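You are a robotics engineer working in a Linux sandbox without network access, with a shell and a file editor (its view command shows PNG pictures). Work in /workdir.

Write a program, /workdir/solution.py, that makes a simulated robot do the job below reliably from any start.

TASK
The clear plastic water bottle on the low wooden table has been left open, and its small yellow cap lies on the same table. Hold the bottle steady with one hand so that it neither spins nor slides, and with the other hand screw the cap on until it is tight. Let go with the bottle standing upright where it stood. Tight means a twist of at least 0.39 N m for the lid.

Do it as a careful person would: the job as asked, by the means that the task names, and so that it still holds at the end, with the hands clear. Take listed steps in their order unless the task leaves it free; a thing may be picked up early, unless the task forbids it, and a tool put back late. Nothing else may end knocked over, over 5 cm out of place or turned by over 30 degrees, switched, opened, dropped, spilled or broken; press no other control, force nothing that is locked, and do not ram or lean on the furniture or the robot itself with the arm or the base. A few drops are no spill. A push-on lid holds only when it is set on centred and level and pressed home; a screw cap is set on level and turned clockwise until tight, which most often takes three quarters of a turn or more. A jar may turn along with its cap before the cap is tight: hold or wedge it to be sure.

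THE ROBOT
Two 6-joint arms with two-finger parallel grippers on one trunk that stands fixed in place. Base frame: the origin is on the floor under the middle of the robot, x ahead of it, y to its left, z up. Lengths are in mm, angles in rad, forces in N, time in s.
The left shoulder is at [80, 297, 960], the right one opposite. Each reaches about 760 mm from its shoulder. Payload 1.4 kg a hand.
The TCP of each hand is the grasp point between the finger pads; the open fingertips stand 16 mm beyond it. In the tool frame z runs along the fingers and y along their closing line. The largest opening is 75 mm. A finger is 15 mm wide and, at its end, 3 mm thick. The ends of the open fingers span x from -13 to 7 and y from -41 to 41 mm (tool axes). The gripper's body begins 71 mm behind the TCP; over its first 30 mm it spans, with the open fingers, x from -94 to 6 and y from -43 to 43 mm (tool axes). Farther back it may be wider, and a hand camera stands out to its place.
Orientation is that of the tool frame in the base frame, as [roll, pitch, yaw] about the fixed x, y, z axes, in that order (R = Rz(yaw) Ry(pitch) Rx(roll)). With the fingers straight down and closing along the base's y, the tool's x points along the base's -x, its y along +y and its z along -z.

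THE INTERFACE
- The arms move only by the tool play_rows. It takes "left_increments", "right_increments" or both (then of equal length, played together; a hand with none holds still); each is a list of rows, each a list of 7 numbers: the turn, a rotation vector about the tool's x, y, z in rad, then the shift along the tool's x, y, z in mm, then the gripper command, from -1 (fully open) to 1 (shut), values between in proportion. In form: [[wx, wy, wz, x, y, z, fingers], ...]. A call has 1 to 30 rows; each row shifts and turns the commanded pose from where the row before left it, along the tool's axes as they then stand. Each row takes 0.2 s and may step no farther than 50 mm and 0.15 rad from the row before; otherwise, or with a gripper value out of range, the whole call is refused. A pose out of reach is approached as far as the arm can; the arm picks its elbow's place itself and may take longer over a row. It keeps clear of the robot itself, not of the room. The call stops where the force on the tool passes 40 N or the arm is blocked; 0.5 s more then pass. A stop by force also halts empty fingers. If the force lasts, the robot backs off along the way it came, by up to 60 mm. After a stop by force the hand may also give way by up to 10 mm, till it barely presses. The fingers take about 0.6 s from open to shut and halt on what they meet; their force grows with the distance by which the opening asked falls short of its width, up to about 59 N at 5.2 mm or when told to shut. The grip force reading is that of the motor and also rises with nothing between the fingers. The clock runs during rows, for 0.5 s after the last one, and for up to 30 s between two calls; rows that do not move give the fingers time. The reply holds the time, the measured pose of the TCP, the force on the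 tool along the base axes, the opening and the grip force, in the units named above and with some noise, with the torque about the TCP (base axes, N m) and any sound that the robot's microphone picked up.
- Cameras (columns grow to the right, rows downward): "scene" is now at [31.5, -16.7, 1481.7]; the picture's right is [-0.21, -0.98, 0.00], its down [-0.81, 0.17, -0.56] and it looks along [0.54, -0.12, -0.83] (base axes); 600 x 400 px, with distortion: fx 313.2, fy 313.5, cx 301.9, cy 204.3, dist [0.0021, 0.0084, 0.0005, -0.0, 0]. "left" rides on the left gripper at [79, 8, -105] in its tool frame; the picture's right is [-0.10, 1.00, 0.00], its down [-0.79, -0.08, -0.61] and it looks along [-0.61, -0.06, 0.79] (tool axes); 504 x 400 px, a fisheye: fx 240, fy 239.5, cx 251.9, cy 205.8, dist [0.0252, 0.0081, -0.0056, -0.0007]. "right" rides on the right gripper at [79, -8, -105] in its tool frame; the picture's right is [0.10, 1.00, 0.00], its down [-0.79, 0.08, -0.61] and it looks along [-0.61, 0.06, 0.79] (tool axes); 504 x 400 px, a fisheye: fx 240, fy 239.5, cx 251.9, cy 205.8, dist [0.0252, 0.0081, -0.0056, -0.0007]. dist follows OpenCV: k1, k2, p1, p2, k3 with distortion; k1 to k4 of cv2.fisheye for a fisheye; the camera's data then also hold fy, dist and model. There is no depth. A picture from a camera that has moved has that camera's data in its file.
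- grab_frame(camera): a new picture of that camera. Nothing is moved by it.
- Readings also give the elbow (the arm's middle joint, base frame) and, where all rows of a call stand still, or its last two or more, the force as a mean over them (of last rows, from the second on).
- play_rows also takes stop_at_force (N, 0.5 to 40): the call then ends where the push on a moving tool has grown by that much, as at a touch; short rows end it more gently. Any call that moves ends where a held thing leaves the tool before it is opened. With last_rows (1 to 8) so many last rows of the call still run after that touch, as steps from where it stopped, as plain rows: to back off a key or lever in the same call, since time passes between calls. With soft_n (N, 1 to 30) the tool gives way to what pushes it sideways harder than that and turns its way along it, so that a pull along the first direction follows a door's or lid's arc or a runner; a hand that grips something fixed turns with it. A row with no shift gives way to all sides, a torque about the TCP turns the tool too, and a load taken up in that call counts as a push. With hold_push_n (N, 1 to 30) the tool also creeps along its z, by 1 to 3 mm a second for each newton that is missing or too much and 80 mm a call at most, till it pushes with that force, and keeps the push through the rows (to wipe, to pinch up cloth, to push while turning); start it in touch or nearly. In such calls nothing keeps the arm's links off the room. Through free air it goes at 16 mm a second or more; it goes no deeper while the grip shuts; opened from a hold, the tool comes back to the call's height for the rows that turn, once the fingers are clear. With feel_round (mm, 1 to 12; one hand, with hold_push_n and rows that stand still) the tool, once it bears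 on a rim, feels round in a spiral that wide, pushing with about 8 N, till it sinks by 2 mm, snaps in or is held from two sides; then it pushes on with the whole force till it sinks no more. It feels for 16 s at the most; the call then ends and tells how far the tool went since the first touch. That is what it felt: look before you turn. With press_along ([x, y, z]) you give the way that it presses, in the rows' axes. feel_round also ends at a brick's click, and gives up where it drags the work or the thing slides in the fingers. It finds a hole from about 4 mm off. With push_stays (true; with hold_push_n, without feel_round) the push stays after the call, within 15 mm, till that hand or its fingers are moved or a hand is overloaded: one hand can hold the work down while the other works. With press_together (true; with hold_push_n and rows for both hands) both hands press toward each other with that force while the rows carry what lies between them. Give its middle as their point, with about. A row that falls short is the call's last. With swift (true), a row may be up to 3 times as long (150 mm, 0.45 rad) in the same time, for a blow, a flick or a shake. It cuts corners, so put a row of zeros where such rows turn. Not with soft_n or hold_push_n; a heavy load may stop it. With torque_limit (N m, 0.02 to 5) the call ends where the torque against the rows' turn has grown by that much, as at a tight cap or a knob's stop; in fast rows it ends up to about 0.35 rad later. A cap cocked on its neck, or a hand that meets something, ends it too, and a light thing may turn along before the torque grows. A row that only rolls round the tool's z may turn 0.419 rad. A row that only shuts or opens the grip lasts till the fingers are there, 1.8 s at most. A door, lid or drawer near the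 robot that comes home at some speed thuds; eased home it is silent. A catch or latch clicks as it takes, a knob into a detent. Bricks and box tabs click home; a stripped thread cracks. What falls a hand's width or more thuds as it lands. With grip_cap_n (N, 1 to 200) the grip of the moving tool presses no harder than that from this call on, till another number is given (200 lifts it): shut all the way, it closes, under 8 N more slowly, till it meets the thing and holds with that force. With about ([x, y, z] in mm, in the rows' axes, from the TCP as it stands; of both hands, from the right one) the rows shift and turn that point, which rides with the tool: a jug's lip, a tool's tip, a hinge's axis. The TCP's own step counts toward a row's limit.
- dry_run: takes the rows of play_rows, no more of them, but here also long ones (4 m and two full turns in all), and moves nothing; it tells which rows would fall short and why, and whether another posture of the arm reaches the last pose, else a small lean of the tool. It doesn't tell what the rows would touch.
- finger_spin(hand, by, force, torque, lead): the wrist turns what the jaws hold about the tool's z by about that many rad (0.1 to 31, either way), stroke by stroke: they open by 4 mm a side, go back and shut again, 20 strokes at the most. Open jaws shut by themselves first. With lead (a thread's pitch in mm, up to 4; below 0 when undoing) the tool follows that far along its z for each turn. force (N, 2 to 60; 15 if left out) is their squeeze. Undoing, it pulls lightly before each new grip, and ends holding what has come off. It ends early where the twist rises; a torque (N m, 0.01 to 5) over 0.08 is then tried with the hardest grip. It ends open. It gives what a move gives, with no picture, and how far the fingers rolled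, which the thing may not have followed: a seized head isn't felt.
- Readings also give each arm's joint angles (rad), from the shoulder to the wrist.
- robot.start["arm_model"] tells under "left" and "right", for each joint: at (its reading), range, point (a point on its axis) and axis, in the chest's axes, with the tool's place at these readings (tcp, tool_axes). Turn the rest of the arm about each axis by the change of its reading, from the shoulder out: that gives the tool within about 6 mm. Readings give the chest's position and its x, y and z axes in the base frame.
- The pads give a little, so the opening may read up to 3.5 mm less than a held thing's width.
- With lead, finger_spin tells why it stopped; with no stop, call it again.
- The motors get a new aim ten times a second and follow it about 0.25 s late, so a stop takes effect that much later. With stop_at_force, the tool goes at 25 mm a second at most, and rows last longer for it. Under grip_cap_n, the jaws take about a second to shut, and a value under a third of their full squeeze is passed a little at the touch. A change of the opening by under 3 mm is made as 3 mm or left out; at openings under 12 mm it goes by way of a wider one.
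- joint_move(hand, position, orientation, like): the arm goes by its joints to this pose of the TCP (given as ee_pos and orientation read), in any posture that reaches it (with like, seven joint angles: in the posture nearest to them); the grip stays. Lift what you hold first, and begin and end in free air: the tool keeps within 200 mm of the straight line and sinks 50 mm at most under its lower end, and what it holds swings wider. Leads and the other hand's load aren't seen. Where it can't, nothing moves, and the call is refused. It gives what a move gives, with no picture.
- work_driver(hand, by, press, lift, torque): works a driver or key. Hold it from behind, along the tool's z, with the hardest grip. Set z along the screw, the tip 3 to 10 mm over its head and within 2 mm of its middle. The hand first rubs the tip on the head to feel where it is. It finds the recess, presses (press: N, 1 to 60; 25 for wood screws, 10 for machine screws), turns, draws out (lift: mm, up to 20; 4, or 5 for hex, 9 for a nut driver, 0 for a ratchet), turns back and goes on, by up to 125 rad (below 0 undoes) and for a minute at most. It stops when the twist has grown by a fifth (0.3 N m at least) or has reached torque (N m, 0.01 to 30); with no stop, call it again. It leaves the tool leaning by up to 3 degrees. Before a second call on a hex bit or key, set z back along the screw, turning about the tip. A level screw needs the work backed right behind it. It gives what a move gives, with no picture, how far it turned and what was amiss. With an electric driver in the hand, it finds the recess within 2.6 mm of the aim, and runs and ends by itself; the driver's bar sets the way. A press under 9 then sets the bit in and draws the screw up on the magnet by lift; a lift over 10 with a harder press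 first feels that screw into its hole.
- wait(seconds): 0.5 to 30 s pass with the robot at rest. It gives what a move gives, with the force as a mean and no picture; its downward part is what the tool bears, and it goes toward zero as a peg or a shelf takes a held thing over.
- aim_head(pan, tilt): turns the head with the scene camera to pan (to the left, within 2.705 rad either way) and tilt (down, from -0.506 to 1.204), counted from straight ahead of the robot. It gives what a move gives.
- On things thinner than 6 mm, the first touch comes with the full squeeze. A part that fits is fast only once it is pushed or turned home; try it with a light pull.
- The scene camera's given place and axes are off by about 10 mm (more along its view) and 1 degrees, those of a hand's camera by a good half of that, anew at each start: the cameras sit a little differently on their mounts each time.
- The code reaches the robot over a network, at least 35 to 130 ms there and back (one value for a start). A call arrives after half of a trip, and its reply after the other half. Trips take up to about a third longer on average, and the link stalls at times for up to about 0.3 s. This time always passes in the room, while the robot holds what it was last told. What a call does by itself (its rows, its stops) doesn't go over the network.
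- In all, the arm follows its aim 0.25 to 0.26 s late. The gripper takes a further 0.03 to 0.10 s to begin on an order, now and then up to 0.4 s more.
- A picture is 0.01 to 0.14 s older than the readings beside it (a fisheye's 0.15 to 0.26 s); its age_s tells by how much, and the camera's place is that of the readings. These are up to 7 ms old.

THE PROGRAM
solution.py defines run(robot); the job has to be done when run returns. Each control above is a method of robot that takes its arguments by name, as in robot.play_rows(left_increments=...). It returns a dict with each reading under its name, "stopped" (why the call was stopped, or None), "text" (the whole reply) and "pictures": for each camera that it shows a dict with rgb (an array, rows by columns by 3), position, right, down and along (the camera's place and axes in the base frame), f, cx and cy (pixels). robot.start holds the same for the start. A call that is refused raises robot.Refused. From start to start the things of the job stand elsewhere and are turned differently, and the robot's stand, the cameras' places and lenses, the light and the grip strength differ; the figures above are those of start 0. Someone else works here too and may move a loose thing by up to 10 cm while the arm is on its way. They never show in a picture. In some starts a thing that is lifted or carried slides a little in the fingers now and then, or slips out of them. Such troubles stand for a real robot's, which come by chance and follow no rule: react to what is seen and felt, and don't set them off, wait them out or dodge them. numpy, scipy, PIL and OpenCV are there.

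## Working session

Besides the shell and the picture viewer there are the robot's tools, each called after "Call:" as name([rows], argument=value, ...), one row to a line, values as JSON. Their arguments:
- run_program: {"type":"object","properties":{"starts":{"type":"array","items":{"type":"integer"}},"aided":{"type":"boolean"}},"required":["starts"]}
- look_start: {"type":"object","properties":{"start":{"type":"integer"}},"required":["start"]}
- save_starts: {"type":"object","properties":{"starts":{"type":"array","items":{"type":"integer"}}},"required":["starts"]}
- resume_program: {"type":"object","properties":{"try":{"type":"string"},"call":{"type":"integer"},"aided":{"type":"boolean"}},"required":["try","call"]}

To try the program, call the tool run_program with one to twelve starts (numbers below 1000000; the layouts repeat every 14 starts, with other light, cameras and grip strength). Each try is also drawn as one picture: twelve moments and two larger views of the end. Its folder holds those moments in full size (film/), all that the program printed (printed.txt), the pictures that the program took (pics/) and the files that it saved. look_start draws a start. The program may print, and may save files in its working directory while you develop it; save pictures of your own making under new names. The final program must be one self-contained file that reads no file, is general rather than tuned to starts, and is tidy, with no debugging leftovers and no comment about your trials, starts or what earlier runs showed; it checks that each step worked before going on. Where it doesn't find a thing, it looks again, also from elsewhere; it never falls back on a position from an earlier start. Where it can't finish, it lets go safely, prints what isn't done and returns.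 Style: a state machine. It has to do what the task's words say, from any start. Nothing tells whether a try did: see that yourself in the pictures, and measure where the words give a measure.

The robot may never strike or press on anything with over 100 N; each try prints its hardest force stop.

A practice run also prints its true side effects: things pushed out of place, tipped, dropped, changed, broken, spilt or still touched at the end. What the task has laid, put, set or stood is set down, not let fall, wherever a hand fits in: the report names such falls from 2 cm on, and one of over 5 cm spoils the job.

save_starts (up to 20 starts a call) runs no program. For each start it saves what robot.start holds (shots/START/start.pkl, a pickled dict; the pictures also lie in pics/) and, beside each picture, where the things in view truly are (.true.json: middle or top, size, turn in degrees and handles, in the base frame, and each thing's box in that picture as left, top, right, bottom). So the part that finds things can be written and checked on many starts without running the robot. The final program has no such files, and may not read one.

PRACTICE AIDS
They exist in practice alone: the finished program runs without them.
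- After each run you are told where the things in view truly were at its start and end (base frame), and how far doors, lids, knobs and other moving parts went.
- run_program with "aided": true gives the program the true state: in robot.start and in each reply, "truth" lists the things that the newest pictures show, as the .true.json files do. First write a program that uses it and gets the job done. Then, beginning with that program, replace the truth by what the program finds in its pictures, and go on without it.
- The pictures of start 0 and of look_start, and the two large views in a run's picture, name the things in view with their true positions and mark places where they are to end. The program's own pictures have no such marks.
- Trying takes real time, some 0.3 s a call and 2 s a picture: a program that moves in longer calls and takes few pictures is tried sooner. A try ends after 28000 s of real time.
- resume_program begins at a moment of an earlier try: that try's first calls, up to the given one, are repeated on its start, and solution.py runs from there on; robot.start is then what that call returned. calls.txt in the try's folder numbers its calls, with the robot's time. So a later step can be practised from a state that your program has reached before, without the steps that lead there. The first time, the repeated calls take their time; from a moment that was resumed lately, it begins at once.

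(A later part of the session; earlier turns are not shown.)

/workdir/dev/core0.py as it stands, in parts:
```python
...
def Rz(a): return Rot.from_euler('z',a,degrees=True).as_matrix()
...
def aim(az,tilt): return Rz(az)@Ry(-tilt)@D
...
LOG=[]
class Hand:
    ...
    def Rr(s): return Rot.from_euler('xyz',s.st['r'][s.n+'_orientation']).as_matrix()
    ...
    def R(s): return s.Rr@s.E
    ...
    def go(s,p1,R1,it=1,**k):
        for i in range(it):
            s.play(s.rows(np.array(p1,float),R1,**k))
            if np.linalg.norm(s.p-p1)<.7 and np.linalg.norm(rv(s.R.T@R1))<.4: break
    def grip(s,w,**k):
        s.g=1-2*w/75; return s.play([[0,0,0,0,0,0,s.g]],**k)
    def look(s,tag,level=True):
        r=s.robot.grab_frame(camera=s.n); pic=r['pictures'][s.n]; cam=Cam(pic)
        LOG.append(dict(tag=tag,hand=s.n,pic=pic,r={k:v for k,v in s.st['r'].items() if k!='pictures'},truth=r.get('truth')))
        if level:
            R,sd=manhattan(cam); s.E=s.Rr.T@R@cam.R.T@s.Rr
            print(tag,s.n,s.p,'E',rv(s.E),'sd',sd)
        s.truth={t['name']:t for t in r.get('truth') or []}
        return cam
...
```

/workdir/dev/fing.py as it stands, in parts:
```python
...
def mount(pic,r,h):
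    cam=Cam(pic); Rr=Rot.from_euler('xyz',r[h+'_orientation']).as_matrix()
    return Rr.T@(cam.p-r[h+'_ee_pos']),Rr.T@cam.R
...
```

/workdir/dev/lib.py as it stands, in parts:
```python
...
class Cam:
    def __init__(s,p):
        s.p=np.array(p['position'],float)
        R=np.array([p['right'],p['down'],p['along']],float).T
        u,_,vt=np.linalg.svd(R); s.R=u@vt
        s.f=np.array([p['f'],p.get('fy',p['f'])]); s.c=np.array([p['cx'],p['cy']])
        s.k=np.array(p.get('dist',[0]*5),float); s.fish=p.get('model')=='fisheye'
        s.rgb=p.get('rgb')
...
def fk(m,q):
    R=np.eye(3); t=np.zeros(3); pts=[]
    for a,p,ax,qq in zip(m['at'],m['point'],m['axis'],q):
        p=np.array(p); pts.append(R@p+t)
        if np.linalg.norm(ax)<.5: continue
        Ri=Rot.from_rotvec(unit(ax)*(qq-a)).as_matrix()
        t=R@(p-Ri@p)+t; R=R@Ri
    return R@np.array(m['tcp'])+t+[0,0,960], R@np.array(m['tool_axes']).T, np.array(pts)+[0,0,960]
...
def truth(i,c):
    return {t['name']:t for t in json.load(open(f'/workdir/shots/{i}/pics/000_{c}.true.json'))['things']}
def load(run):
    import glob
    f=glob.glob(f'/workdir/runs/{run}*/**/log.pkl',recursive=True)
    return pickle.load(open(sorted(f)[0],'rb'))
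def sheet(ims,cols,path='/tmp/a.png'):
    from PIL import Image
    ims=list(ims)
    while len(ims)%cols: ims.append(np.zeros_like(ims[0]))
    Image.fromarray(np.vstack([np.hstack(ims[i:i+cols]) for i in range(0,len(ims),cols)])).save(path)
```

View /tmp/a.png

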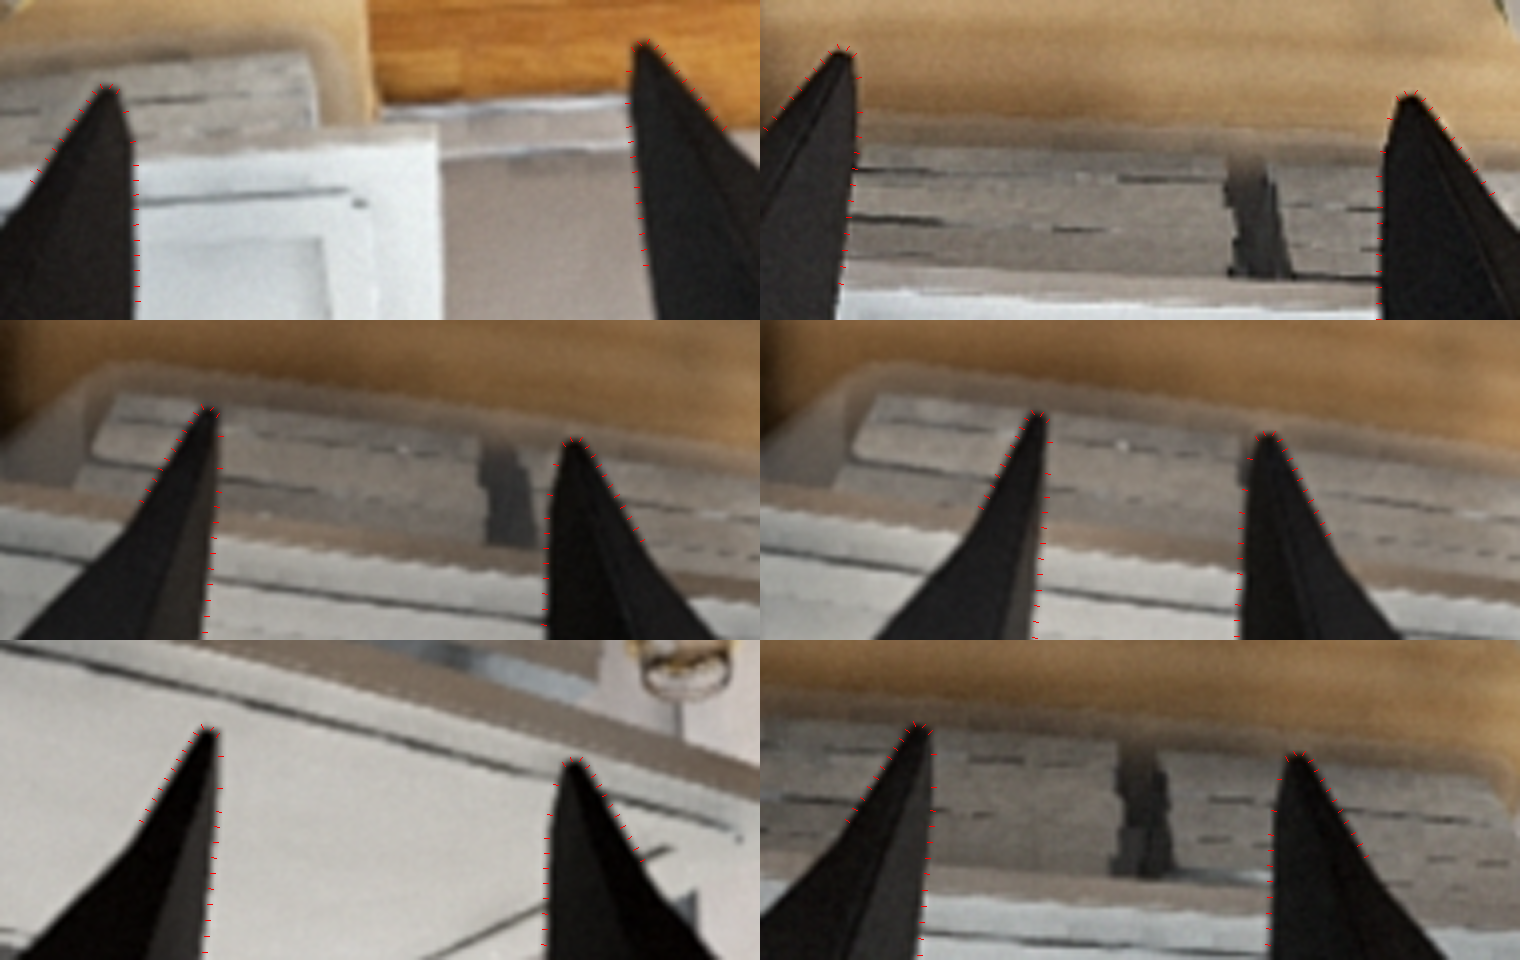

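```bash
cd /workdir/dev; cat > p0_head.py <<'EOF'
"""Screw the yellow cap onto the open water bottle.

Lengths are in mm, angles in rad, and poses in the base frame unless a name says otherwise.
"""
import copy
from functools import cached_property

import cv2
import numpy as np
from scipy import ndimage
from scipy.optimize import least_squares
from scipy.spatial.transform import Rotation

UP = np.array([0.0, 0.0, 1.0])
DEG = np.pi / 180

# The things of the job; heights count from the bottle's foot.
CAP_RADIUS, CAP_HEIGHT = 15.8, 13.0
BOTTLE_RADIUS, BOTTLE_HEIGHT = 32.0, 213.0
COLLAR_RADIUS, COLLAR_WIDTH, COLLAR_LEVEL = 15.3, 3.0, 198.0
LABEL_LEVELS, LABEL_LINE_WIDTH = (72.0, 126.0), 2.5

# The hand, in tool axes; a finger's y counts outward from its pad.
FULL_OPENING = 75.0
FINGER_OUTLINE = np.array([[6, 6.7, -8], [6, 2.6, 15], [6, 1.8, 16], [4, 0, 16], [-6, 0, 14], [-20.5, 0, -4]])
FINGER_SAMPLES = (10, 1, 2, 2, 10)


EOF
cat > p1_vision.py <<'EOF'
# ---------------------------------------------------------------- geometry

def unit(v):
    v = np.asarray(v, float)
    return v / np.maximum(np.linalg.norm(v, axis=-1, keepdims=True), 1e-12)


def turn(rotation_vector):
    return Rotation.from_rotvec(rotation_vector).as_matrix()


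def turn_vector(matrix):
    return Rotation.from_matrix(matrix).as_rotvec()


def circle(radius, angles, axis=UP):
    """Points of a circle about the origin, square to an axis that is nearly upright."""
    first = unit(np.cross([0.0, 1.0, 0.0], axis))
    angles = np.asarray(angles)[..., None]
    return radius * (np.cos(angles) * first + np.sin(angles) * np.cross(axis, first))


# ---------------------------------------------------------------- pictures

class View:
    """A picture of a hand's fisheye camera and the pose that it is taken to have."""

    def __init__(self, picture):
        self.rgb = np.ascontiguousarray(picture["rgb"])
        self.origin = np.array(picture["position"], float)
        axes = np.array([picture["right"], picture["down"], picture["along"]], float).T
        self.axes = Rotation.from_matrix(axes).as_matrix()
        self.focal = np.array([picture["f"], picture["fy"]], float)
        self.centre = np.array([picture["cx"], picture["cy"]], float)
        self.lens = np.r_[np.asarray(picture["dist"], float)[3::-1], 1.0]

    def placed(self, origin, axes):
        view = copy.copy(self)
        view.origin, view.axes = origin, axes
        return view

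    def project(self, points):
        local = (np.asarray(points, float) - self.origin) @ self.axes
        side = np.hypot(local[..., 0], local[..., 1]) + 1e-9
        angle = np.arctan2(side, local[..., 2])
        scale = angle * np.polyval(self.lens, angle ** 2) / side
        return local[..., :2] * scale[..., None] * self.focal + self.centre

    def rays(self, pixels):
        flat = (np.asarray(pixels, float) - self.centre) / self.focal
        bent = np.linalg.norm(flat, axis=-1, keepdims=True) + 1e-9
        angle = bent
        for _ in range(6):
            angle = bent / np.polyval(self.lens, angle ** 2)
        return np.concatenate([flat * np.sin(angle) / bent, np.cos(angle)], -1) @ self.axes.T

    def shows(self, pixels, margin=2):
        size = np.array(self.rgb.shape[1::-1])
        inside = np.all((pixels > margin) & (pixels < size - 1 - margin), axis=-1)
        return inside & (np.linalg.norm((pixels - self.centre) / self.focal, axis=-1) < 1.09)

    @cached_property
    def colours(self):
        return cv2.GaussianBlur(self.rgb.astype(np.float32), (0, 0), 0.6)

    @cached_property
    def shade(self):
        return np.sqrt(self.colours.mean(-1) + 4)

    @cached_property
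    def yellow(self):
        """How far blue falls short of green, whatever the brightness."""
        _, green, blue = cv2.split(self.colours)
        return (green - blue) / (green + blue + 20)

    @cached_property
    def green(self):
        red, green, blue = cv2.split(self.colours)
        return (green - np.maximum(red, blue)) / (green + 20)

    @cached_property
    def on_hand(self):
        """The pixels that the camera's own gripper may cover."""
        region = np.zeros(self.rgb.shape[:2], np.uint8)
        corners = [(50, 400), (45, 280), (155, 150), (350, 150), (460, 280), (455, 400)]
        cv2.fillPoly(region, [np.array(corners)], 1)
        region &= self.colours.max(-1) < 80
        region[330:, 110:395] = 1
        return cv2.dilate(region, np.ones((7, 7))) > 0


def sample(image, pixels):
    return ndimage.map_coordinates(image, [pixels[..., 1], pixels[..., 0]], order=1, mode="nearest")


def find_edges(image, pixels, normals, reach):
    """Along each normal: how far off the steepest rise of the image lies, and how steep it is."""
    steps = np.arange(-reach - 0.5, reach + 0.51, 0.25)
    profiles = sample(image, pixels[:, None] + normals[:, None] * steps[:, None])
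    slopes, steps = profiles[:, 4:] - profiles[:, :-4], steps[2:-2]
    steepest = slopes.max(1)
    near = np.abs(steps - steps[slopes.argmax(1)][:, None]) < 2
    weights = np.clip(slopes - 0.5 * steepest[:, None], 0, None) * near
    return (weights * steps).sum(1) / (weights.sum(1) + 1e-9), steepest


def true_axes(view, search):
    """The camera's axes as the room's level and upright edges tell them, and how firmly (inverse covariance)."""
    grey = (255 * (cv2.cvtColor(view.rgb, cv2.COLOR_RGB2GRAY) / 255.0) ** 0.75).astype(np.uint8)
    grey = cv2.resize(grey, None, fx=2, fy=2, interpolation=cv2.INTER_CUBIC)
    found = cv2.createLineSegmentDetector(cv2.LSD_REFINE_STD, 0.6, 0.8, 1.2).detect(grey)[0]
    ends = np.zeros((0, 2, 2)) if found is None else (found.reshape(-1, 2, 2) + 0.5) / 2 - 0.5
    along = ends[:, :1] + (ends[:, 1:] - ends[:, :1]) * np.linspace(0, 1, 7)[:, None]
    hidden = (sample(view.on_hand.astype(np.float32), along) > 0.5) | ~view.shows(along, 0)
    lengths = np.linalg.norm(ends[:, 0] - ends[:, 1], axis=1)
    keep = (lengths > 12) & (hidden.mean(1) < 0.3)
    if keep.sum() < 15:
        return view.axes, np.zeros((3, 3))
    first, last, lengths = view.rays(ends[keep, 0]), view.rays(ends[keep, 1]), lengths[keep]
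    normals, middles = unit(np.cross(first, last)), unit(first + last)
    noise = np.hypot(0.004, 1.2 / lengths ** 1.5)

    def slants(rotations):
        back = np.swapaxes(rotations, -1, -2)
        levers = np.sqrt(np.maximum(1 - (middles @ back) ** 2, 0.02))
        return normals @ back / levers, levers

    grid = np.arange(-search, search + 1e-6, DEG)
    trials = turn(np.stack(np.meshgrid(grid, grid, grid), -1).reshape(-1, 3))
    misses = np.abs(slants(trials)[0]).min(-1) / np.hypot(noise, 0.012)
    rotation = trials[(np.exp(-0.5 * misses ** 2) @ np.minimum(lengths, 80)).argmax()]
    for width in (3, 3, 2.5, 2, 2, 2, 2, 2):
        errors, levers = slants(rotation)
        own = np.arange(len(errors)), np.abs(errors).argmin(1)
        jacobian = np.cross(normals @ rotation.T, np.eye(3)[own[1]]) / levers[own][:, None]
        weights = (noise * (1 + (errors[own] / (width * noise)) ** 2)) ** -2
        firmness = jacobian.T @ (jacobian * weights[:, None])
        rotation = turn(-np.linalg.solve(firmness + 100 * np.eye(3), jacobian.T @ (weights * errors[own]))) @ rotation
    return rotation @ view.axes, firmness


def camera_shift(view, opening):
    """How far the camera sits off its given place, by the outline of its own fingers. The view is in tool axes."""
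    points, tangents = [], []
    for side in (-1, 1):
        corners = (FINGER_OUTLINE + [0, opening / 2, 0]) * [1, side, 1]
        for start, end, count in zip(corners, corners[1:], FINGER_SAMPLES):
            points += [start + (end - start) * (i + 0.5) / count for i in range(count)]
            tangents += [side * unit(end - start)] * count
    points, tangents = np.array(points), np.array(tangents)
    along = unit(view.project(points + tangents) - view.project(points))
    normals = np.stack([-along[:, 1], along[:, 0]], -1)

    across, deep = np.arange(-12, 12.1, 1), np.arange(-27, 27.1, 1.5)
    trials = np.stack(np.meshgrid(across, across, deep), -1).reshape(-1, 3) @ view.axes.T
    pixels = view.project(points - trials[:, None])
    contrast = sample(view.shade, pixels + 1.5 * normals) - sample(view.shade, pixels - 1.5 * normals)
    shift = trials[np.tanh(contrast / 2).mean(1).argmax()]
    for reach in (3, 2, 2):
        pixels = view.project(points - shift)
        offsets, steepness = find_edges(view.shade, pixels, normals, reach)
        edges, weights = pixels + normals * offsets[:, None], np.clip(steepness / 1.5, 0, 1)
        fit = least_squares(lambda s: ((edges - view.project(points - s)) * normals).sum(1) * weights,
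                            shift, loss="soft_l1", f_scale=0.3)
        shift = fit.x
    return shift if np.mean((np.abs(fit.fun) < 0.7) & (weights > 0.3)) > 0.7 else None


def cap_outline(view, centre, axis):
    """Points of the cap, from its middle, that form its outline in the view, and the outward normals there."""
    angles = np.linspace(0, 2 * np.pi, 72, endpoint=False)
    half = CAP_HEIGHT / 2
    rims = ((CAP_RADIUS, -half), (CAP_RADIUS, half - 1.2), (CAP_RADIUS - 1.2, half))
    body = np.vstack([circle(radius, angles, axis) + level * axis for radius, level in rims])
    pixels = view.project(centre + body)
    hull = cv2.convexHull(pixels.astype(np.float32), returnPoints=False).ravel()
    hull = np.r_[hull, hull[0]]
    path = np.r_[0, np.cumsum(np.linalg.norm(np.diff(pixels[hull], axis=0), axis=1))]
    marks = np.linspace(0, path[-1], 80, endpoint=False)
    points = np.stack([np.interp(marks, path, body[hull, i]) for i in range(3)], -1)
    pixels = view.project(centre + points)
    along = unit(np.roll(pixels, -1, 0) - np.roll(pixels, 1, 0))
    normals = np.stack([along[:, 1], -along[:, 0]], -1)
    return points, normals * np.sign(((pixels - pixels.mean(0)) * normals).sum(1))[:, None]


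def fit_cap(view, centre, axis=UP, hinge=None, skirt=True, reaches=(5, 3, 2, 2)):
    """Fit the cap's outline: its middle, its axis and the share of the outline that was found.

    With a hinge the cap may tip about that direction; without the skirt its lower edge is left out.
    """
    centre = np.array(centre, float)
    for reach in reaches:
        points, normals = cap_outline(view, centre, axis)
        if not skirt:
            used = points @ axis > 2 - CAP_HEIGHT / 2
            points, normals = points[used], normals[used]
        pixels = view.project(centre + points)
        offsets, steepness = find_edges(-view.yellow, pixels, normals, reach)
        edges = pixels + normals * offsets[:, None]
        weights = np.clip(steepness / 0.06, 0, 1) * view.shows(pixels)
        tip = np.zeros(3) if hinge is None else hinge * DEG

        def misses(x):
            moved = view.project(centre + x[:3] + points @ turn(tip * x[3]).T)
            return np.r_[((edges - moved) * normals).sum(1) * weights, 0.01 * x]

        fit = least_squares(misses, np.zeros(4), loss="cauchy", f_scale=0.2 * reach)
        centre, axis = centre + fit.x[:3], turn(tip * fit.x[3]) @ axis
    return centre, axis, float(np.mean((np.abs(fit.fun[:-4]) < 0.9) & (weights > 0.4)))


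def fit_bands(view, image, centre, radius, width, levels, arc, hidden=None):
    """Fit thin level bands of one colour, by the sides that face the camera: their middle and how well they match."""
    centre = np.array(centre, float)
    toward = view.origin - centre
    around = np.linspace(-arc, arc, 61)
    ring = circle(radius, np.arctan2(toward[1], toward[0]) + around)
    heights = np.add.outer(levels, np.linspace(-0.4, 0.4, 5) * width).ravel()
    points = (ring[None] + heights[:, None, None] * UP).reshape(-1, 3)
    around = np.tile(around, len(heights))
    facing = np.abs((unit(points * [1, 1, 0]) * unit(toward - points)).sum(1)) + 0.15
    shadings = facing * np.array([np.ones_like(around), np.sin(around), np.cos(around), np.sin(2 * around)])
    size = int(3 * width * view.focal[0] / np.linalg.norm(toward)) // 2 * 2 + 5
    thin = cv2.morphologyEx(image, cv2.MORPH_TOPHAT, cv2.getStructuringElement(cv2.MORPH_ELLIPSE, (size, size)))
    match = 0.0
    for spread, margin in ((2.0, 7), (0.0, 4), (0.0, 4)):
        pixels = view.project(centre + points)
        if view.shows(pixels).mean() < 0.9:
            return centre, 0.0
        mask = np.zeros(image.shape, np.uint8)
        mask[tuple(np.clip(pixels.round().astype(int), 0, np.array(mask.shape[::-1]) - 1).T[::-1])] = 1
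        mask = cv2.dilate(mask, cv2.getStructuringElement(cv2.MORPH_ELLIPSE, (2 * margin + 1,) * 2)) > 0
        rows, columns = np.nonzero(mask if hidden is None else mask & ~hidden)
        if len(rows) < 50:
            return centre, 0.0
        seen = ndimage.gaussian_filter(thin, spread)[rows, columns]
        xs, ys = np.arange(columns.min(), columns.max() + 1), np.arange(rows.min(), rows.max() + 1)

        def misses(x):
            at, blur = view.project(centre + x[:3] + points), np.hypot(x[3], spread)
            in_x, in_y = (np.exp(-0.5 * ((grid - at[:, [i]]) / blur) ** 2) for i, grid in enumerate((xs, ys)))
            drawn = ((in_y.T * shadings[:, None]) @ in_x)[:, rows - ys[0], columns - xs[0]]
            basis = np.c_[drawn.T, np.ones(len(seen))]
            return (basis @ np.linalg.lstsq(basis, seen, rcond=None)[0] - seen) / (seen.std() + 1e-6)

        fit = least_squares(misses, [0, 0, 0, 1.1], bounds=([-25, -25, -25, 0.6], [25, 25, 25, 2.0]),
                            loss="soft_l1", f_scale=0.4, diff_step=None, xtol=1e-3, ftol=1e-4, max_nfev=25)
        centre, match = centre + fit.x[:3], 1 - float(np.mean(fit.fun ** 2))
    return centre, match


def fit_collar(view, centre, hidden=None):
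    _, green, blue = cv2.split(view.colours)
    return fit_bands(view, green - blue, centre, COLLAR_RADIUS, COLLAR_WIDTH, [0.0], 105 * DEG, hidden)


def fit_label(view, foot):
    arc = np.arccos(BOTTLE_RADIUS / np.linalg.norm((view.origin - foot)[:2]))
    return fit_bands(view, view.green, foot, BOTTLE_RADIUS, LABEL_LINE_WIDTH, LABEL_LEVELS, arc, view.on_hand)


EOF
cat > off.py <<'EOF'
import pickle, json, glob, sys
exec(open('/workdir/dev/p0_head.py').read()); exec(open('/workdir/dev/p1_vision.py').read())
from lib import load, sheet, shot, truth, fk
np.set_printoptions(precision=2,suppress=True,linewidth=220)
def rpose(r,h): return np.array(r[h+'_ee_pos']),Rotation.from_euler('xyz',r[h+'_orientation']).as_matrix()
def calib(pic,r,h):
    v=View(pic); p,Rr=rpose(r,h); tm,Rm=Rr.T@(v.origin-p),Rr.T@v.axes
    s=camera_shift(v.placed(tm,Rm),r[h+'_width']); return tm+s,Rm
def world(pic,r,h,mount):
    v=View(pic); p,Rr=rpose(r,h); A,F=true_axes(v,8*DEG); R=A@mount[1].T
    return v.placed(p+R@mount[0],A),turn_vector(R@Rr.T)
def draw(view,P,k=5,h=45,c=None,col=(255,0,255)):
    uv=view.project(P); c=(uv.mean(0) if c is None else view.project(c)).round().astype(int)
    im=np.pad(view.rgb,((300,300),(300,300),(0,0)))[c[1]-h+300:c[1]+h+300,c[0]-h+300:c[0]+h+300]
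    if im.shape[:2]!=(2*h,2*h): return np.zeros((2*h*k,2*h*k,3),'uint8')
    im=cv2.resize((255*(im/255.)**.7).astype('uint8'),None,fx=k,fy=k,interpolation=cv2.INTER_CUBIC)
    for p in uv: cv2.circle(im,tuple(((p-c+h+.5)*k-.5).round().astype(int)),1,col,-1)
    return im
ANG=np.linspace(0,2*np.pi,40)
EOF
cat > e3.py <<'EOF'
from off import *
import time
ims=[]
for i in (13,6,11,3):
    L=load(f'003_start{i}'); T={t['name']:np.array(t['centre']) for t in truth(i,'left').values() if 'centre' in t}
    B=T['water bottle']*[1,1,0]+[0,0,450]; C=T['lid']+[0,0,.5]
    M={e['hand']:calib(e['pic'],e['r'],e['hand']) for e in L[:2]}
    for e in L:
        if e['tag'][0]=='w' or e['tag']=='neckv80': continue
        h=e['hand']; v,w=world(e['pic'],e['r'],h,M[h]); o=f"{i} {e['tag']:10s}{h[0]} w{np.degrees(w)}"
        if e['tag'][:3] in('cap','sta'):
            t=time.time(); c,a,q=fit_cap(v,C,reaches=(10,6,3,2,2)); o+=f' cap {c-C} {q:.2f}'
            if e['tag']=='cap50' and i in(13,11): ims.append(draw(v,c+cap_outline(v,c,a)[0],4))
        if e['tag'][:3] not in('cap',) and e['tag']!='bottle60':
            N=B+[0,0,198]; t=time.time(); c,q=fit_collar(v,N); c,q=fit_collar(v,c); o+=f' collar {c-N} {q:.2f} {time.time()-t:.1f}s'
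            if e['tag'] in('neckt45','bottle100') and i in(13,11): ims.append(draw(v,c+circle(COLLAR_RADIUS,ANG),4))
        if e['tag'][:3]=='bot':
            c,q=fit_label(v,B); c,q=fit_label(v,c); o+=f' label {c-B} {q:.2f}'
            if e['tag']=='bottle60' and i in(13,11): ims.append(draw(v,np.vstack([c+circle(32,ANG)+UP*z for z in LABEL_LEVELS]),3,60))
        print(o)
sheet(ims,4)
EOF
python3 e3.py
```

```text
13 start     l w[-0.89 -2.46  3.93] cap [-0.81  8.78 20.72] 1.00 collar [-4.82  2.67 19.65] 0.95 0.1s
13 start     r w[-2.32  0.35  2.55] cap [-1.25  5.35  4.89] 0.80 collar [-13.44 -21.59  16.33] 0.57 0.1s
13 cap230    r w[-3.16 -0.04  1.4 ] cap [ 2.89  8.66 -4.69] 0.86
13 cap120    r w[-3.25  0.22  1.34] cap [ 7.11  5.14 -6.73] 0.93
13 cap50     r w[-3.28  0.47  1.24] cap [ 5.47  4.1  -4.88] 0.95
13 high      l w[-2.82  0.56  1.26] collar [ 17.35 -23.77 -10.66] 0.99 0.1s
13 bottle150 l w[-2.42  0.    1.5 ] collar [ 12.03 -21.79   2.13] 0.98 0.2s label [-6.76 33.71 -6.15] 0.26
13 bottle100 l w[-2.24  0.64  1.85] collar [ 10.32 -17.23   0.26] 0.94 0.2s label [ 4.48 -4.25 -1.8 ] 0.19
13 bottle60  l w[-2.32  0.63  1.53] label [-14.87  18.85 -15.45] 0.39
13 side      r w[-3.4  -0.22  0.75] collar [ 9.24 19.75 -6.94] 0.93 0.1s
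13 neckt80   r w[-3.66 -0.56  0.81] collar [-1.96  6.64  3.96] 0.93 0.1s
13 neckt45   r w[-3.85 -0.31  1.04] collar [-0.49  5.98  3.88] 0.91 0.1s
13 neckv40   r w[-3.52 -0.56  1.96] collar [ 39.44  23.33 -82.36] 0.38 0.2s
6 start     l w[0.53 1.04 3.79] cap [-5.2   1.98 13.19] 0.99 collar [ 13.3   -8.09 -17.96] 0.90 0.1s
6 start     r w[ 0.18 -2.48 -1.17] cap [  9.07   1.67 -17.21] 0.88 collar [ 43.29  39.7  -53.06] 0.82 0.1s
6 cap230    r w[ 1.03 -2.3  -0.78] cap [ 10.93   3.72 -11.14] 0.96
6 cap120    r w[ 0.91 -2.29 -0.49] cap [ 10.9    3.23 -10.92] 0.85
6 cap50     r w[ 0.71 -2.08 -0.76] cap [ 9.05  3.71 -7.98] 0.90
6 high      l w[-2.22  3.85  1.22] collar [  8.62 -13.22   1.39] 0.99 0.1s
6 bottle150 l w[-2.13  3.59  1.71] collar [  9.22 -19.35  12.3 ] 0.95 0.1s label [ 5.4  -7.63  3.45] 0.32
6 bottle100 l w[-2.06  3.8   1.8 ] collar [ 3.65 -8.14  7.74] 0.94 0.1s label [-12.85  27.99  -5.46] 0.29
6 bottle60  l w[-1.47  3.81  1.38] label [-1.15  4.44 -2.76] 0.51
6 side      r w[ 0.83 -2.17 -0.9 ] collar [12.45  6.86 -8.31] 0.95 0.1s
6 neckt80   r w[ 0.83 -1.76 -1.04] collar [ 4.11  3.62 -2.02] 0.89 0.1s
6 neckt45   r w[ 0.83 -1.72 -1.26] collar [2.73 3.68 0.31] 0.92 0.1s
6 neckv40   r w[ 0.77 -1.88 -0.66] collar [5.84 2.11 0.68] 0.89 0.1s
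11 start     l w[ 0.71  0.47 -3.17] cap [  47.56  -68.91 -143.69] 0.84 collar [-1.08 -2.53  4.41] 0.96 0.1s
11 start     r w[ 0.64 -2.02  1.59] cap [  7.53   0.33 -12.38] 0.97 collar [ 24.24  12.62 -30.55] 0.60 0.1s
11 cap230    r w[ 0.12 -1.52  1.62] cap [ 6.11  0.86 -5.73] 0.76
11 cap120    r w[-0.28 -1.36  1.72] cap [11.17 -1.13 -9.89] 0.93
11 cap50     r w[-0.32 -1.34  1.56] cap [ 9.7  -0.09 -8.24] 0.88
11 high      l w[ 1.73 -1.78 -1.85] collar [  5.5  -19.42   1.71] 0.98 0.1s
11 bottle150 l w[ 1.82 -1.87 -1.09] collar [  3.82 -21.44  11.87] 0.97 0.1s label [-23.91  33.93  -6.64] 0.50
11 bottle100 l w[ 1.84 -1.9  -1.38] collar [-3.09 -4.02  4.38] 0.96 0.1s label [ 17.07 -55.94  20.27] 0.14
11 bottle60  l w[ 2.14 -2.01 -1.27] label [ -0.   -11.8    6.36] 0.37
11 side      r w[-0.04 -1.79  1.26] collar [ 5.64  1.56 -4.72] 0.94 0.1s
11 neckt80   r w[ 0.13 -1.49  1.48] collar [ 1.71  0.65 -0.57] 0.93 0.1s
11 neckt45   r w[ 0.18 -1.46  1.7 ] collar [ 2.65  0.44 -0.75] 0.94 0.1s
11 neckv40   r w[ 0.52 -1.28  1.62] collar [ 1.15 -2.01  1.36] 0.86 0.1s
3 start     l w[0.32 3.23 0.21] cap [ 2.43 -4.03  0.27] 0.93 collar [-0.86 -2.78  4.63] 0.95 0.1s
3 start     r w[ 1.77 -4.19  1.64] cap [-1.07 -8.18  8.92] 0.88 collar [-55.24 -84.65  82.59] 0.69 0.1s
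3 cap230    r w[ 1.67 -3.65  1.75] cap [  8.93  -5.43 -13.48] 0.85
3 cap120    r w[ 1.36 -3.81  1.75] cap [ 10.62  -6.64 -14.23] 0.85
3 cap50     r w[ 1.07 -3.98  1.54] cap [  8.98  -4.65 -13.29] 0.91
3 high      l w[-1.77  3.21 -0.47] collar [ 0.18 -5.61  3.53] 0.99 0.1s
3 bottle150 l w[-1.4   3.41  0.05] collar [-7.14  6.92  3.01] 0.96 0.1s label [-8.09 35.41 -1.84] 0.01
3 bottle100 l w[-0.9   3.47 -0.03] collar [-4.53  0.74  8.92] 0.93 0.1s label [  1.84 -19.35  10.83] 0.27
3 bottle60  l w[-0.22  3.6  -0.1 ] label [-0.65 -6.38  4.34] 0.14
3 side      r w[ 1.92 -3.41  1.25] collar [ 5.52 -7.16 -5.43] 0.97 0.1s
3 neckt80   r w[ 4.12 -5.31  1.32] collar [ 94.79  16.24 -98.83] 0.62 0.3s
3 neckt45   r w[ 1.25 -2.84  1.45] collar [  5.31 -10.29  -2.78] 0.91 0.1s
3 neckv40   r w[ 1.74 -3.34  1.37] collar [  3.35 -12.46  -5.09] 0.91 0.1s
```

View /tmp/a.png

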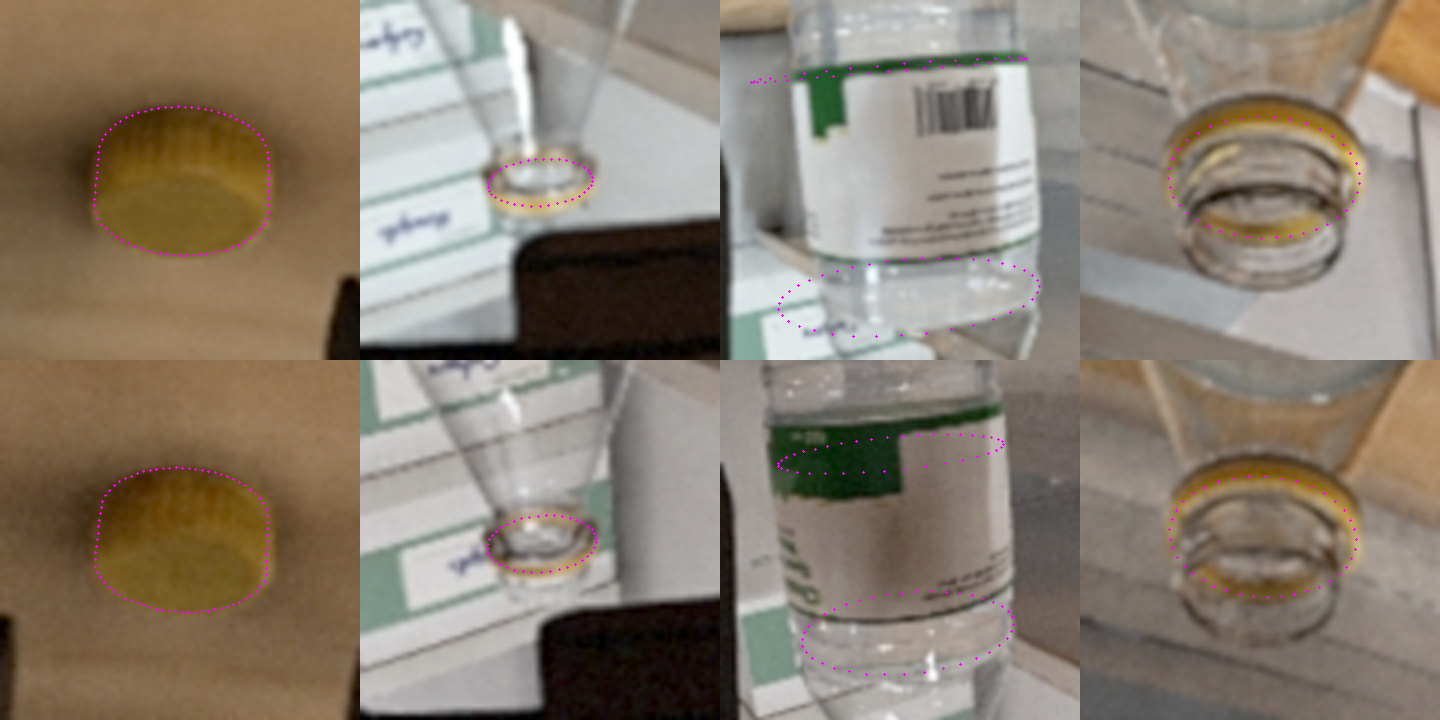

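```bash
cd /workdir/dev; cat > x2.py <<'EOF'
def run(robot):
    st={'r':robot.start}; L=Hand(robot,'left',st); R=Hand(robot,'right',st)
    T={t['name']:np.array(t['centre']) for t in robot.start['truth'] if 'centre' in t}
    B,C=T['water bottle'],T['lid']
    def shot_(H,tag):
        st['r']=robot.wait(seconds=.5)
        import io,contextlib
        with contextlib.redirect_stdout(io.StringIO()): H.look(tag)
    try:
        shot_(L,'start'); shot_(R,'start')
        pl,Rl=L.p,L.R
        O=aim(-60,65); G=np.array([B[0],B[1],520.]); h=Rz(-60)[:,0]
        L.go(G-h*150+[0,0,200],O); shot_(L,'high')
        for k,(d,z) in enumerate(((150,120),(150,30),(110,15),(110,60),(70,10),(150,30))):
            L.go(G-h*d+[0,0,z],O); shot_(L,f'bottle{k}')
        L.go(G-h*220+[0,0,200],O)
        R.grip(48)
        O=aim(5,45)
        for k,(d,z) in enumerate(((120,160),(60,100),(0,100),(0,50),(30,25),(0,25),(60,100),(120,260))):
            R.go(C+[-d,0,z],O); shot_(R,f'cap{k}')
        N=np.array([B[0],B[1],663.]); a0=np.degrees(np.arctan2(B[1]+300,B[0]-60))
        R.go([N[0]-80,N[1]-100,760],aim(a0,48)); shot_(R,'side')
        k=0
        for a,d,z in ((0,0,90),(0,0,45),(0,40,30),(0,0,30),(15,0,30),(30,0,30),(15,0,30),(0,0,30),(-15,0,30),(-30,0,30),(-15,0,30),(0,0,30),(0,0,70),(0,0,30)):
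            R.go(N+[0,0,z]-d*Rz(a0+a)[:,0],aim(a0+a,48),rs=.06); shot_(R,f'neck{k}'); k+=1
    finally:
        LOG[0]['model']=robot.start['arm_model']
        pickle.dump(LOG,open('log.pkl','wb'))
EOF
cat core0.py x2.py > ../solution.py
```

```text
(no output)
```

Call:
run_program(starts=[13,17,20], aided=true)

```text
start 13: the program ran to its end; ended at 91 s after 96 calls; force stops 0; side effects: none; picture: runs/004_start13/film.png
truly, at the start (base frame, mm): water bottle middle [450.0, 70.0, 556.0], turned 69.0 degrees; lid middle [440.0, -120.0, 456.0], turned 180.0 degrees; storage bin lid middle [722.0, -85.0, 645.0], turned 180.0 degrees; printer front door middle [411.0, -555.0, 598.0], turned to -0.0 degrees (shut 0.0, open 88.0)
truly, at the end (base frame, mm): water bottle middle [450.0, 70.0, 556.0], turned 69.0 degrees; lid middle [440.0, -120.0, 456.0], turned 180.0 degrees; paper bundle middle [724.0, 38.0, 566.0], turned -88.0 degrees; paper bundle middle [721.0, 38.0, 546.0], turned -90.0 degrees; storage bin lid middle [722.0, -85.0, 645.0], turned 180.0 degrees; paper bundle middle [720.0, 36.0, 525.0], turned -90.0 degrees; paper bundle middle [725.0, 39.0, 506.0], turned -90.0 degrees; paper bundle middle [722.0, 39.0, 485.0], turned -90.0 degrees; storage bin middle [722.0, -85.0, 550.0], turned 180.0 degrees; paper bundle middle [723.0, 37.0, 463.0], turned -89.0 degrees; paper bundle middle [723.0, -207.0, 564.0], turned -88.0 degrees; paper bundle middle [723.0, -205.0, 540.0], turned -89.0 degrees; paper bundle middle [720.0, -206.0, 515.0], turned -91.0 degrees; paper bundle middle [725.0, -205.0, 490.0], turned -89.0 degrees; craft box lid middle [678.0, 15.0, 314.0], turned 180.0 degrees; paper bundle middle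 [722.0, -204.0, 465.0], turned -89.0 degrees
truly, parts that move: printer front door turns from 0 (shut) to 88 (open) degrees: -0 at the start, -0 to -0 on the way, -0 at the end

start 17: the program ran to its end; ended at 88 s after 96 calls; force stops 0; side effects: none; picture: runs/004_start17/film.png
truly, at the start (base frame, mm): water bottle middle [491.0, 176.0, 556.0], turned 158.0 degrees; lid middle [490.0, -70.0, 456.0], turned -180.0 degrees
truly, at the end (base frame, mm): water bottle middle [491.0, 176.0, 556.0], turned 158.0 degrees; paper bundle middle [774.0, 88.0, 566.0], turned -88.0 degrees; paper bundle middle [771.0, 88.0, 546.0], turned -90.0 degrees; paper bundle middle [770.0, 87.0, 525.0], turned -90.0 degrees; lid middle [490.0, -70.0, 456.0], turned -180.0 degrees; storage bin lid middle [772.0, -35.0, 645.0], turned -180.0 degrees; paper bundle middle [775.0, 89.0, 506.0], turned -90.0 degrees; paper bundle middle [772.0, 89.0, 485.0], turned -90.0 degrees; paper bundle middle [773.0, 88.0, 463.0], turned -89.0 degrees; storage bin middle [772.0, -35.0, 550.0], turned -180.0 degrees

start 20: the program crashed; ended at 0 s after 0 calls; force stops 0; side effects: none; picture: runs/004_start20/film.png
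truly, at the start (base frame, mm): water bottle middle [512.0, 77.0, 556.0], turned 75.0 degrees; printer front door middle [461.0, -455.0, 598.0], turned to -0.0 degrees (shut 0.0, open 88.0); printed page middle [625.0, -455.0, 655.0], its own corners [[485.0, -347.0, 655.0], [485.0, -563.0, 655.0], [764.0, -563.0, 655.0], [764.0, -347.0, 655.0]], 100% lying open; storage bin lid middle [772.0, 15.0, 645.0], turned 180.0 degrees
truly, at the end (base frame, mm): water bottle middle [512.0, 77.0, 556.0], turned 75.0 degrees; printer front door middle [461.0, -455.0, 598.0], turned to -0.0 degrees (shut 0.0, open 88.0); printed page middle [625.0, -455.0, 655.0], its own corners [[485.0, -347.0, 655.0], [485.0, -563.0, 655.0], [764.0, -563.0, 655.0], [764.0, -347.0, 655.0]], 100% lying open; storage bin lid middle [772.0, 15.0, 645.0], turned 180.0 degrees
truly, parts that move: printer front door turns from 0 (shut) to 88 (open) degrees: -0 at the start, -0 to -0 on the way, -0 at the end
Traceback (most recent call last):
  File "solution.py", line 139, in run
    B,C=T['water bottle'],T['lid']
                          ~^^^^^^^
KeyError: 'lid'
```

```bash
cd /workdir/dev; cat > e4.py <<'EOF'
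from off import *
IDX=[0,1,3,4,5,6]
def meas(run,i):
    L=load(run); T={t['name']:np.array(t['centre']) for t in truth(i,'left').values() if 'centre' in t}
    B=T['water bottle']*[1,1,0]+[0,0,450]; C=T['lid']+[0,0,.5]; N=B+[0,0,198]
    M={e['hand']:calib(e['pic'],e['r'],e['hand']) for e in L[:2]}; out=[]
    for e in L:
        h=e['hand']; v,w=world(e['pic'],e['r'],h,M[h]); p,Rr=rpose(e['r'],h)
        v0=View(e['pic']); Rr=v0.axes@M[h][1].T
        d=dict(tag=e['tag'],h=h,p=p,Rr=Rr,A=v.axes,q=np.array(e['r'][h+'_joint angles']),M=M[h],F=np.array(e['r'][h+'_force']),Tq=np.array(e['r'][h+'_wrist_torque']))
        if e['tag'][:3]=='cap':
            c,a,q=fit_cap(v,C,reaches=(12,8,5,3,2,2))
            if q>.7: d['obs']=('cap',(c-v.origin)@v.axes)
        elif e['tag']!='start':
            c,q=fit_collar(v,N); c,q=fit_collar(v,c)
            if q>.85: d['obs']=('collar',(c-v.origin)@v.axes)
        out.append(d)
    return out,L[0]['model'],dict(cap=C,collar=N)
if __name__=='__main__':
  for run,i in (('004_start13',13),('004_start17',17)):
    D,model,T=meas(run,i); pickle.dump((D,model,T),open(f'/tmp/{run}.pkl','wb'))
EOF
python3 e4.py; cat > e5.py <<'EOF'
from off import *
IDX=[0,1,3,4,5,6]
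for run in ('004_start13','004_start17'):
  DD,model,T=pickle.load(open(f'/tmp/{run}.pkl','rb'))
  for h in ('right','left'):
    D=[d for d in DD if d['h']==h]; m=model[h]
    for mode in (0,1):
        def cam(d,x):
            q=d['q'].copy(); p0,R0,_=fk(m,q); q[IDX]+=x[:6]*DEG; p1,R1,_=fk(m,q)
            dR=R1@R0.T; R=dR@d['Rr']; p=d['p']+p1-p0
            if mode: p=p+R@x[17:20]; p=p+x[20:23]
            Rm=turn(x[6:9]*DEG); return p+R@Rm@d['M'][0],R@Rm@d['M'][1],p
        def res(x,verbose=False):
            o=[x[:6]/3,x[6:9]/.35,x[9:12]/.5,x[12:15]/[.5,.5,3],x[15:17]/5,x[17:23]/8]
            for d in D:
                c,A,p=cam(d,x); w=np.degrees(turn_vector(d['A']@A.T)); o.append(w/.3); s=f"   {d['tag']:8s} rot {w} dTCP {p-d['p']}"
                if 'obs' in d:
                    n,q=d['obs']; P=T[n]+(x[9:12] if n=='cap' else x[12:15]); k=1+x[15 if n=='cap' else 16]/100
                    e=(P-c)@A-q*k; u=unit(q); al=e@u; ac=e-al*u; rr=np.linalg.norm(q)
                    o.append(np.r_[ac/(.2+rr*.001),al/(rr**2*8e-5)]); s+=f' across {ac[:2]} along {al:.1f} of {rr:.0f}'
                if verbose: print(s)
            return np.concatenate(o)
        r=least_squares(res,np.zeros(23),loss='soft_l1'); print(run,h,mode,'cost',round(r.cost,1),'joints',r.x[:6],'mount',r.x[6:9],'lm',r.x[9:15],'scale',r.x[15:17],r.x[17:])
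        if mode==0 and (run=='004_start13' or h=='right'): res(r.x,True)
EOF
python3 e5.py
```

```text
004_start13 right 0 cost 67.1 joints [ 0.2  -0.33 -0.79  2.94  2.26 -1.86] mount [-0.2  -0.14 -0.05] lm [-0.36 -3.87 -0.22 -1.06  0.24  6.77] scale [-3.38 -3.48] [0. 0. 0. 0. 0. 0.]
   start    rot [-0.02 -0.05  0.18] dTCP [-4.31 -8.88  5.86]
   cap0     rot [ 0.08 -0.07 -0.08] dTCP [ 0.91 -7.75 -1.79] across [-3.26  1.34] along -4.1 of 326
   cap1     rot [0.12 0.2  0.53] dTCP [ 0.79 -7.26 -2.17] across [-0.06  1.1 ] along -2.9 of 229
   cap2     rot [ 0.19 -0.41 -0.05] dTCP [ 0.34 -7.04 -1.69] across [ 1.31 -0.01] along 0.8 of 174
   cap3     rot [0.19 0.39 0.32] dTCP [ 0.55 -6.94 -1.61] across [ 0.62 -0.04] along -0.1 of 147
   cap4     rot [ 0.09  0.18 -0.03] dTCP [ 0.9  -6.94 -1.99]
   cap5     rot [-0.08  0.41  0.15] dTCP [ 0.72 -6.83 -1.74] across [ 0.88 -0.93] along 0.6 of 137
   cap6     rot [0.18 0.12 0.06] dTCP [ 0.75 -7.3  -2.12] across [-2.13  0.1 ] along -2.4 of 231
   cap7     rot [-0.07  0.04 -0.33] dTCP [ 0.89 -7.88 -1.16] across [-2.65 -0.17] along 4.1 of 373
   side     rot [ 0.06 -0.04  0.13] dTCP [ 2.11 -6.73 -2.24] across [0.77 2.26] along -25.2 of 321
   neck0    rot [ 0.05 -0.07 -0.07] dTCP [ 1.76 -6.7  -0.64]
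   neck1    rot [-0.06  0.1  -0.05] dTCP [ 2.09 -6.43 -0.82]
   neck2    rot [-0.01  0.12  0.02] dTCP [ 2.51 -6.22 -1.6 ]
   neck3    rot [ 0.02  0.   -0.  ] dTCP [ 2.33 -6.16 -1.23]
   neck4    rot [0.02 0.09 0.07] dTCP [ 2.58 -5.59 -1.38]
   neck5    rot [ 0.08 -0.08  0.08] dTCP [ 2.51 -4.95 -1.36]
   neck6    rot [-0.04  0.24 -0.07] dTCP [ 2.59 -5.59 -1.4 ] across [-0.78  0.03] along -3.5 of 152
   neck7    rot [-0.    0.12  0.04] dTCP [ 2.26 -6.28 -0.96] across [-0.44 -0.28] along -0.3 of 142
   neck8    rot [-0.17  0.18 -0.09] dTCP [ 1.67 -6.93 -0.13] across [-0.3  -0.48] along -1.0 of 145
   neck9    rot [-0.27  0.18 -0.11] dTCP [ 0.8  -7.55  1.4 ] across [-0.12 -0.  ] along 3.6 of 136
   neck10   rot [-0.12  0.07  0.23] dTCP [ 1.57 -7.01  0.03] across [2.1  0.64] along 0.2 of 141
   neck11   rot [-0.04 -0.02  0.17] dTCP [ 2.19 -6.31 -0.96]
   neck12   rot [-0.04  0.06  0.06] dTCP [ 1.99 -6.52 -0.77] across [ 0.31 -0.14] along 2.3 of 156
   neck13   rot [-0.05  0.17 -0.08] dTCP [ 2.17 -6.36 -0.92]
004_start13 right 1 cost 37.3 joints [ 0.4  -0.38  2.01  0.33  1.9  -1.72] mount [ 0.23 -0.24 -0.02] lm [-0.04 -0.32 -0.    0.01  0.29 -0.16] scale [-4.67 -5.63] [ 3.06  2.85  0.99 15.7   5.63  1.73]
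004_start13 left 0 cost 28.2 joints [-0.1  -1.27  2.06 -2.63 -0.29  3.48] mount [-0.1  -0.65 -0.  ] lm [ 0.   -0.    0.   -0.01  0.16  2.28] scale [ 0.  -8.6] [0. 0. 0. 0. 0. 0.]
   start    rot [ 0.14 -0.23  0.37] dTCP [ 1.54 -3.64 -1.54]
   high     rot [-0.25  0.02 -0.13] dTCP [-4.66 -1.54  8.46] across [-0.09  0.01] along 3.3 of 314
   bottle0  rot [0.01 0.03 0.09] dTCP [-2.6  -1.41 10.28]
   bottle1  rot [-0.07 -0.28 -0.16] dTCP [-0.47 -1.31 10.88] across [-0.05  0.58] along 7.5 of 322
   bottle2  rot [0.08 0.06 0.23] dTCP [-0.43 -1.54 11.31]
   bottle3  rot [ 0.19 -0.07  0.3 ] dTCP [-1.2  -1.49 11.3 ]
   bottle4  rot [0.23 0.28 0.07] dTCP [-0.71 -1.64 11.33] across [ 4.7 -1.5] along -157.8 of 429
   bottle5  rot [-0.04 -0.34 -0.19] dTCP [-0.18 -1.38 11.06] across [-0.59 -0.03] along -14.3 of 350
004_start13 left 1 cost 25.7 joints [-0.85 -1.25  3.51 -3.55 -0.29  2.69] mount [ 0.29 -0.95 -0.03] lm [-0.   -0.   -0.   -0.01  0.01  0.02] scale [-0.  -9.6] [-0.22  0.9   5.07  4.16 -3.65 -0.11]
004_start17 right 0 cost 76.0 joints [ 1.11 -0.65  3.24 -6.54  1.56 -1.6 ] mount [ 0.25  0.13 -0.13] lm [ 0.32 -0.44 -0.09  2.17  1.9   0.54] scale [-4.45 -5.13] [0. 0. 0. 0. 0. 0.]
   start    rot [ 0.45 -0.2  -0.77] dTCP [  5.72   7.16 -11.69]
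   cap0     rot [-0.   -0.07 -0.43] dTCP [-0.57  2.44  9.71] across [ 2.49 -0.8 ] along 6.7 of 312
   cap1     rot [ 0.16 -0.26  0.13] dTCP [-0.41  3.58  9.98] across [2.04 0.06] along -1.2 of 229
   cap2     rot [ 0.2  -0.34 -0.39] dTCP [0.07 4.84 7.88] across [-0.54 -0.16] along 3.5 of 175
   cap3     rot [ 0.09 -0.18 -0.01] dTCP [0.83 5.1  7.83] across [-0.63  1.2 ] along -4.6 of 154
   cap4     rot [ 0.04 -0.34 -0.15] dTCP [0.49 4.67 9.1 ]
   cap5     rot [ 0.11 -0.28  0.09] dTCP [0.73 5.26 8.09]
   cap6     rot [ 0.05 -0.13 -0.23] dTCP [0.21 3.68 9.53] across [0.01 0.07] along -3.8 of 233
   cap7     rot [-0.04 -0.18 -0.42] dTCP [-0.94  2.2   6.4 ] across [ 3.58 -0.45] along 15.1 of 370
   side     rot [-0.02 -0.15 -0.23] dTCP [-1.14  5.1   4.43] across [0.4  4.74] along -24.6 of 321
   neck0    rot [-0.15 -0.14 -0.24] dTCP [ 0.63 10.9   2.03] across [ 0.32 -0.76] along 1.3 of 168
   neck1    rot [-0.2  -0.19  0.05] dTCP [ 0.33 10.4   2.32]
   neck2    rot [-0.25 -0.03  0.07] dTCP [-0.61  8.13  3.48]
   neck3    rot [-0.11 -0.22  0.17] dTCP [-0.17 10.21  3.08]
   neck4    rot [-0.12 -0.02 -0.03] dTCP [ 1.36 11.19  1.45]
   neck5    rot [-0.08  0.12 -0.01] dTCP [ 3.37 13.09 -0.87]
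   neck6    rot [-0.16 -0.01 -0.21] dTCP [ 1.29 10.73  1.13]
   neck7    rot [-0.35 -0.06 -0.21] dTCP [ 0.02 10.21  2.9 ]
   neck8    rot [-0.33 -0.09 -0.01] dTCP [-0.52 10.15  3.03]
   neck9    rot [-0.34 -0.07 -0.09] dTCP [-0.01 11.83  1.86] across [-4.05  0.13] along -0.3 of 139
   neck10   rot [-0.43  0.02  0.05] dTCP [-0.13 10.66  2.44]
   neck11   rot [-0.27  0.02  0.11] dTCP [ 0.25 10.38  2.58]
   neck12   rot [-0.18 -0.18  0.12] dTCP [ 0.16 10.44  2.62]
   neck13   rot [-0.18 -0.15  0.06] dTCP [ 0.27 10.43  2.55]
004_start17 right 1 cost 41.5 joints [ 0.8   0.31 -0.53 -3.79  1.63 -1.92] mount [ 0.06  0.15 -0.02] lm [ 0.02 -1.56 -0.07  0.01  1.99  6.47] scale [-0.83  2.74] [ -1.55  -3.63  -7.27 -14.97  -2.32  -0.47]
004_start17 left 0 cost 41.4 joints [-0.   -0.68 -2.54  6.43  0.01  1.05] mount [ 0.42 -0.27 -0.07] lm [-0.    0.    0.   -0.12 -0.05  7.52] scale [ 0.   -1.11] [0. 0. 0. 0. 0. 0.]
004_start17 left 1 cost 35.9 joints [ 0.21 -0.87  1.28  2.72 -0.12  1.26] mount [ 0.23 -0.18 -0.02] lm [-0.   -0.    0.   -0.03 -0.    0.37] scale [-0.   -4.01] [ 0.12  4.28  3.79 13.47  0.79 -2.78]
```

```bash
cd /workdir/dev; python3 -c "
from off import *
ims=[]
for run,tags in (('004_start13',['neck1','neck3','neck5','neck9','cap4']),('004_start17',['neck0','neck3','neck5','neck9','cap5'])):
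    L={e['tag']:e for e in load(run)}
    for t in tags: ims.append(cv2.resize(L[t]['pic']['rgb'][60:240,170:340],None,fx=1.8,fy=1.8,interpolation=cv2.INTER_CUBIC))
sheet(ims,5)
"
```

```text
(no output)
```

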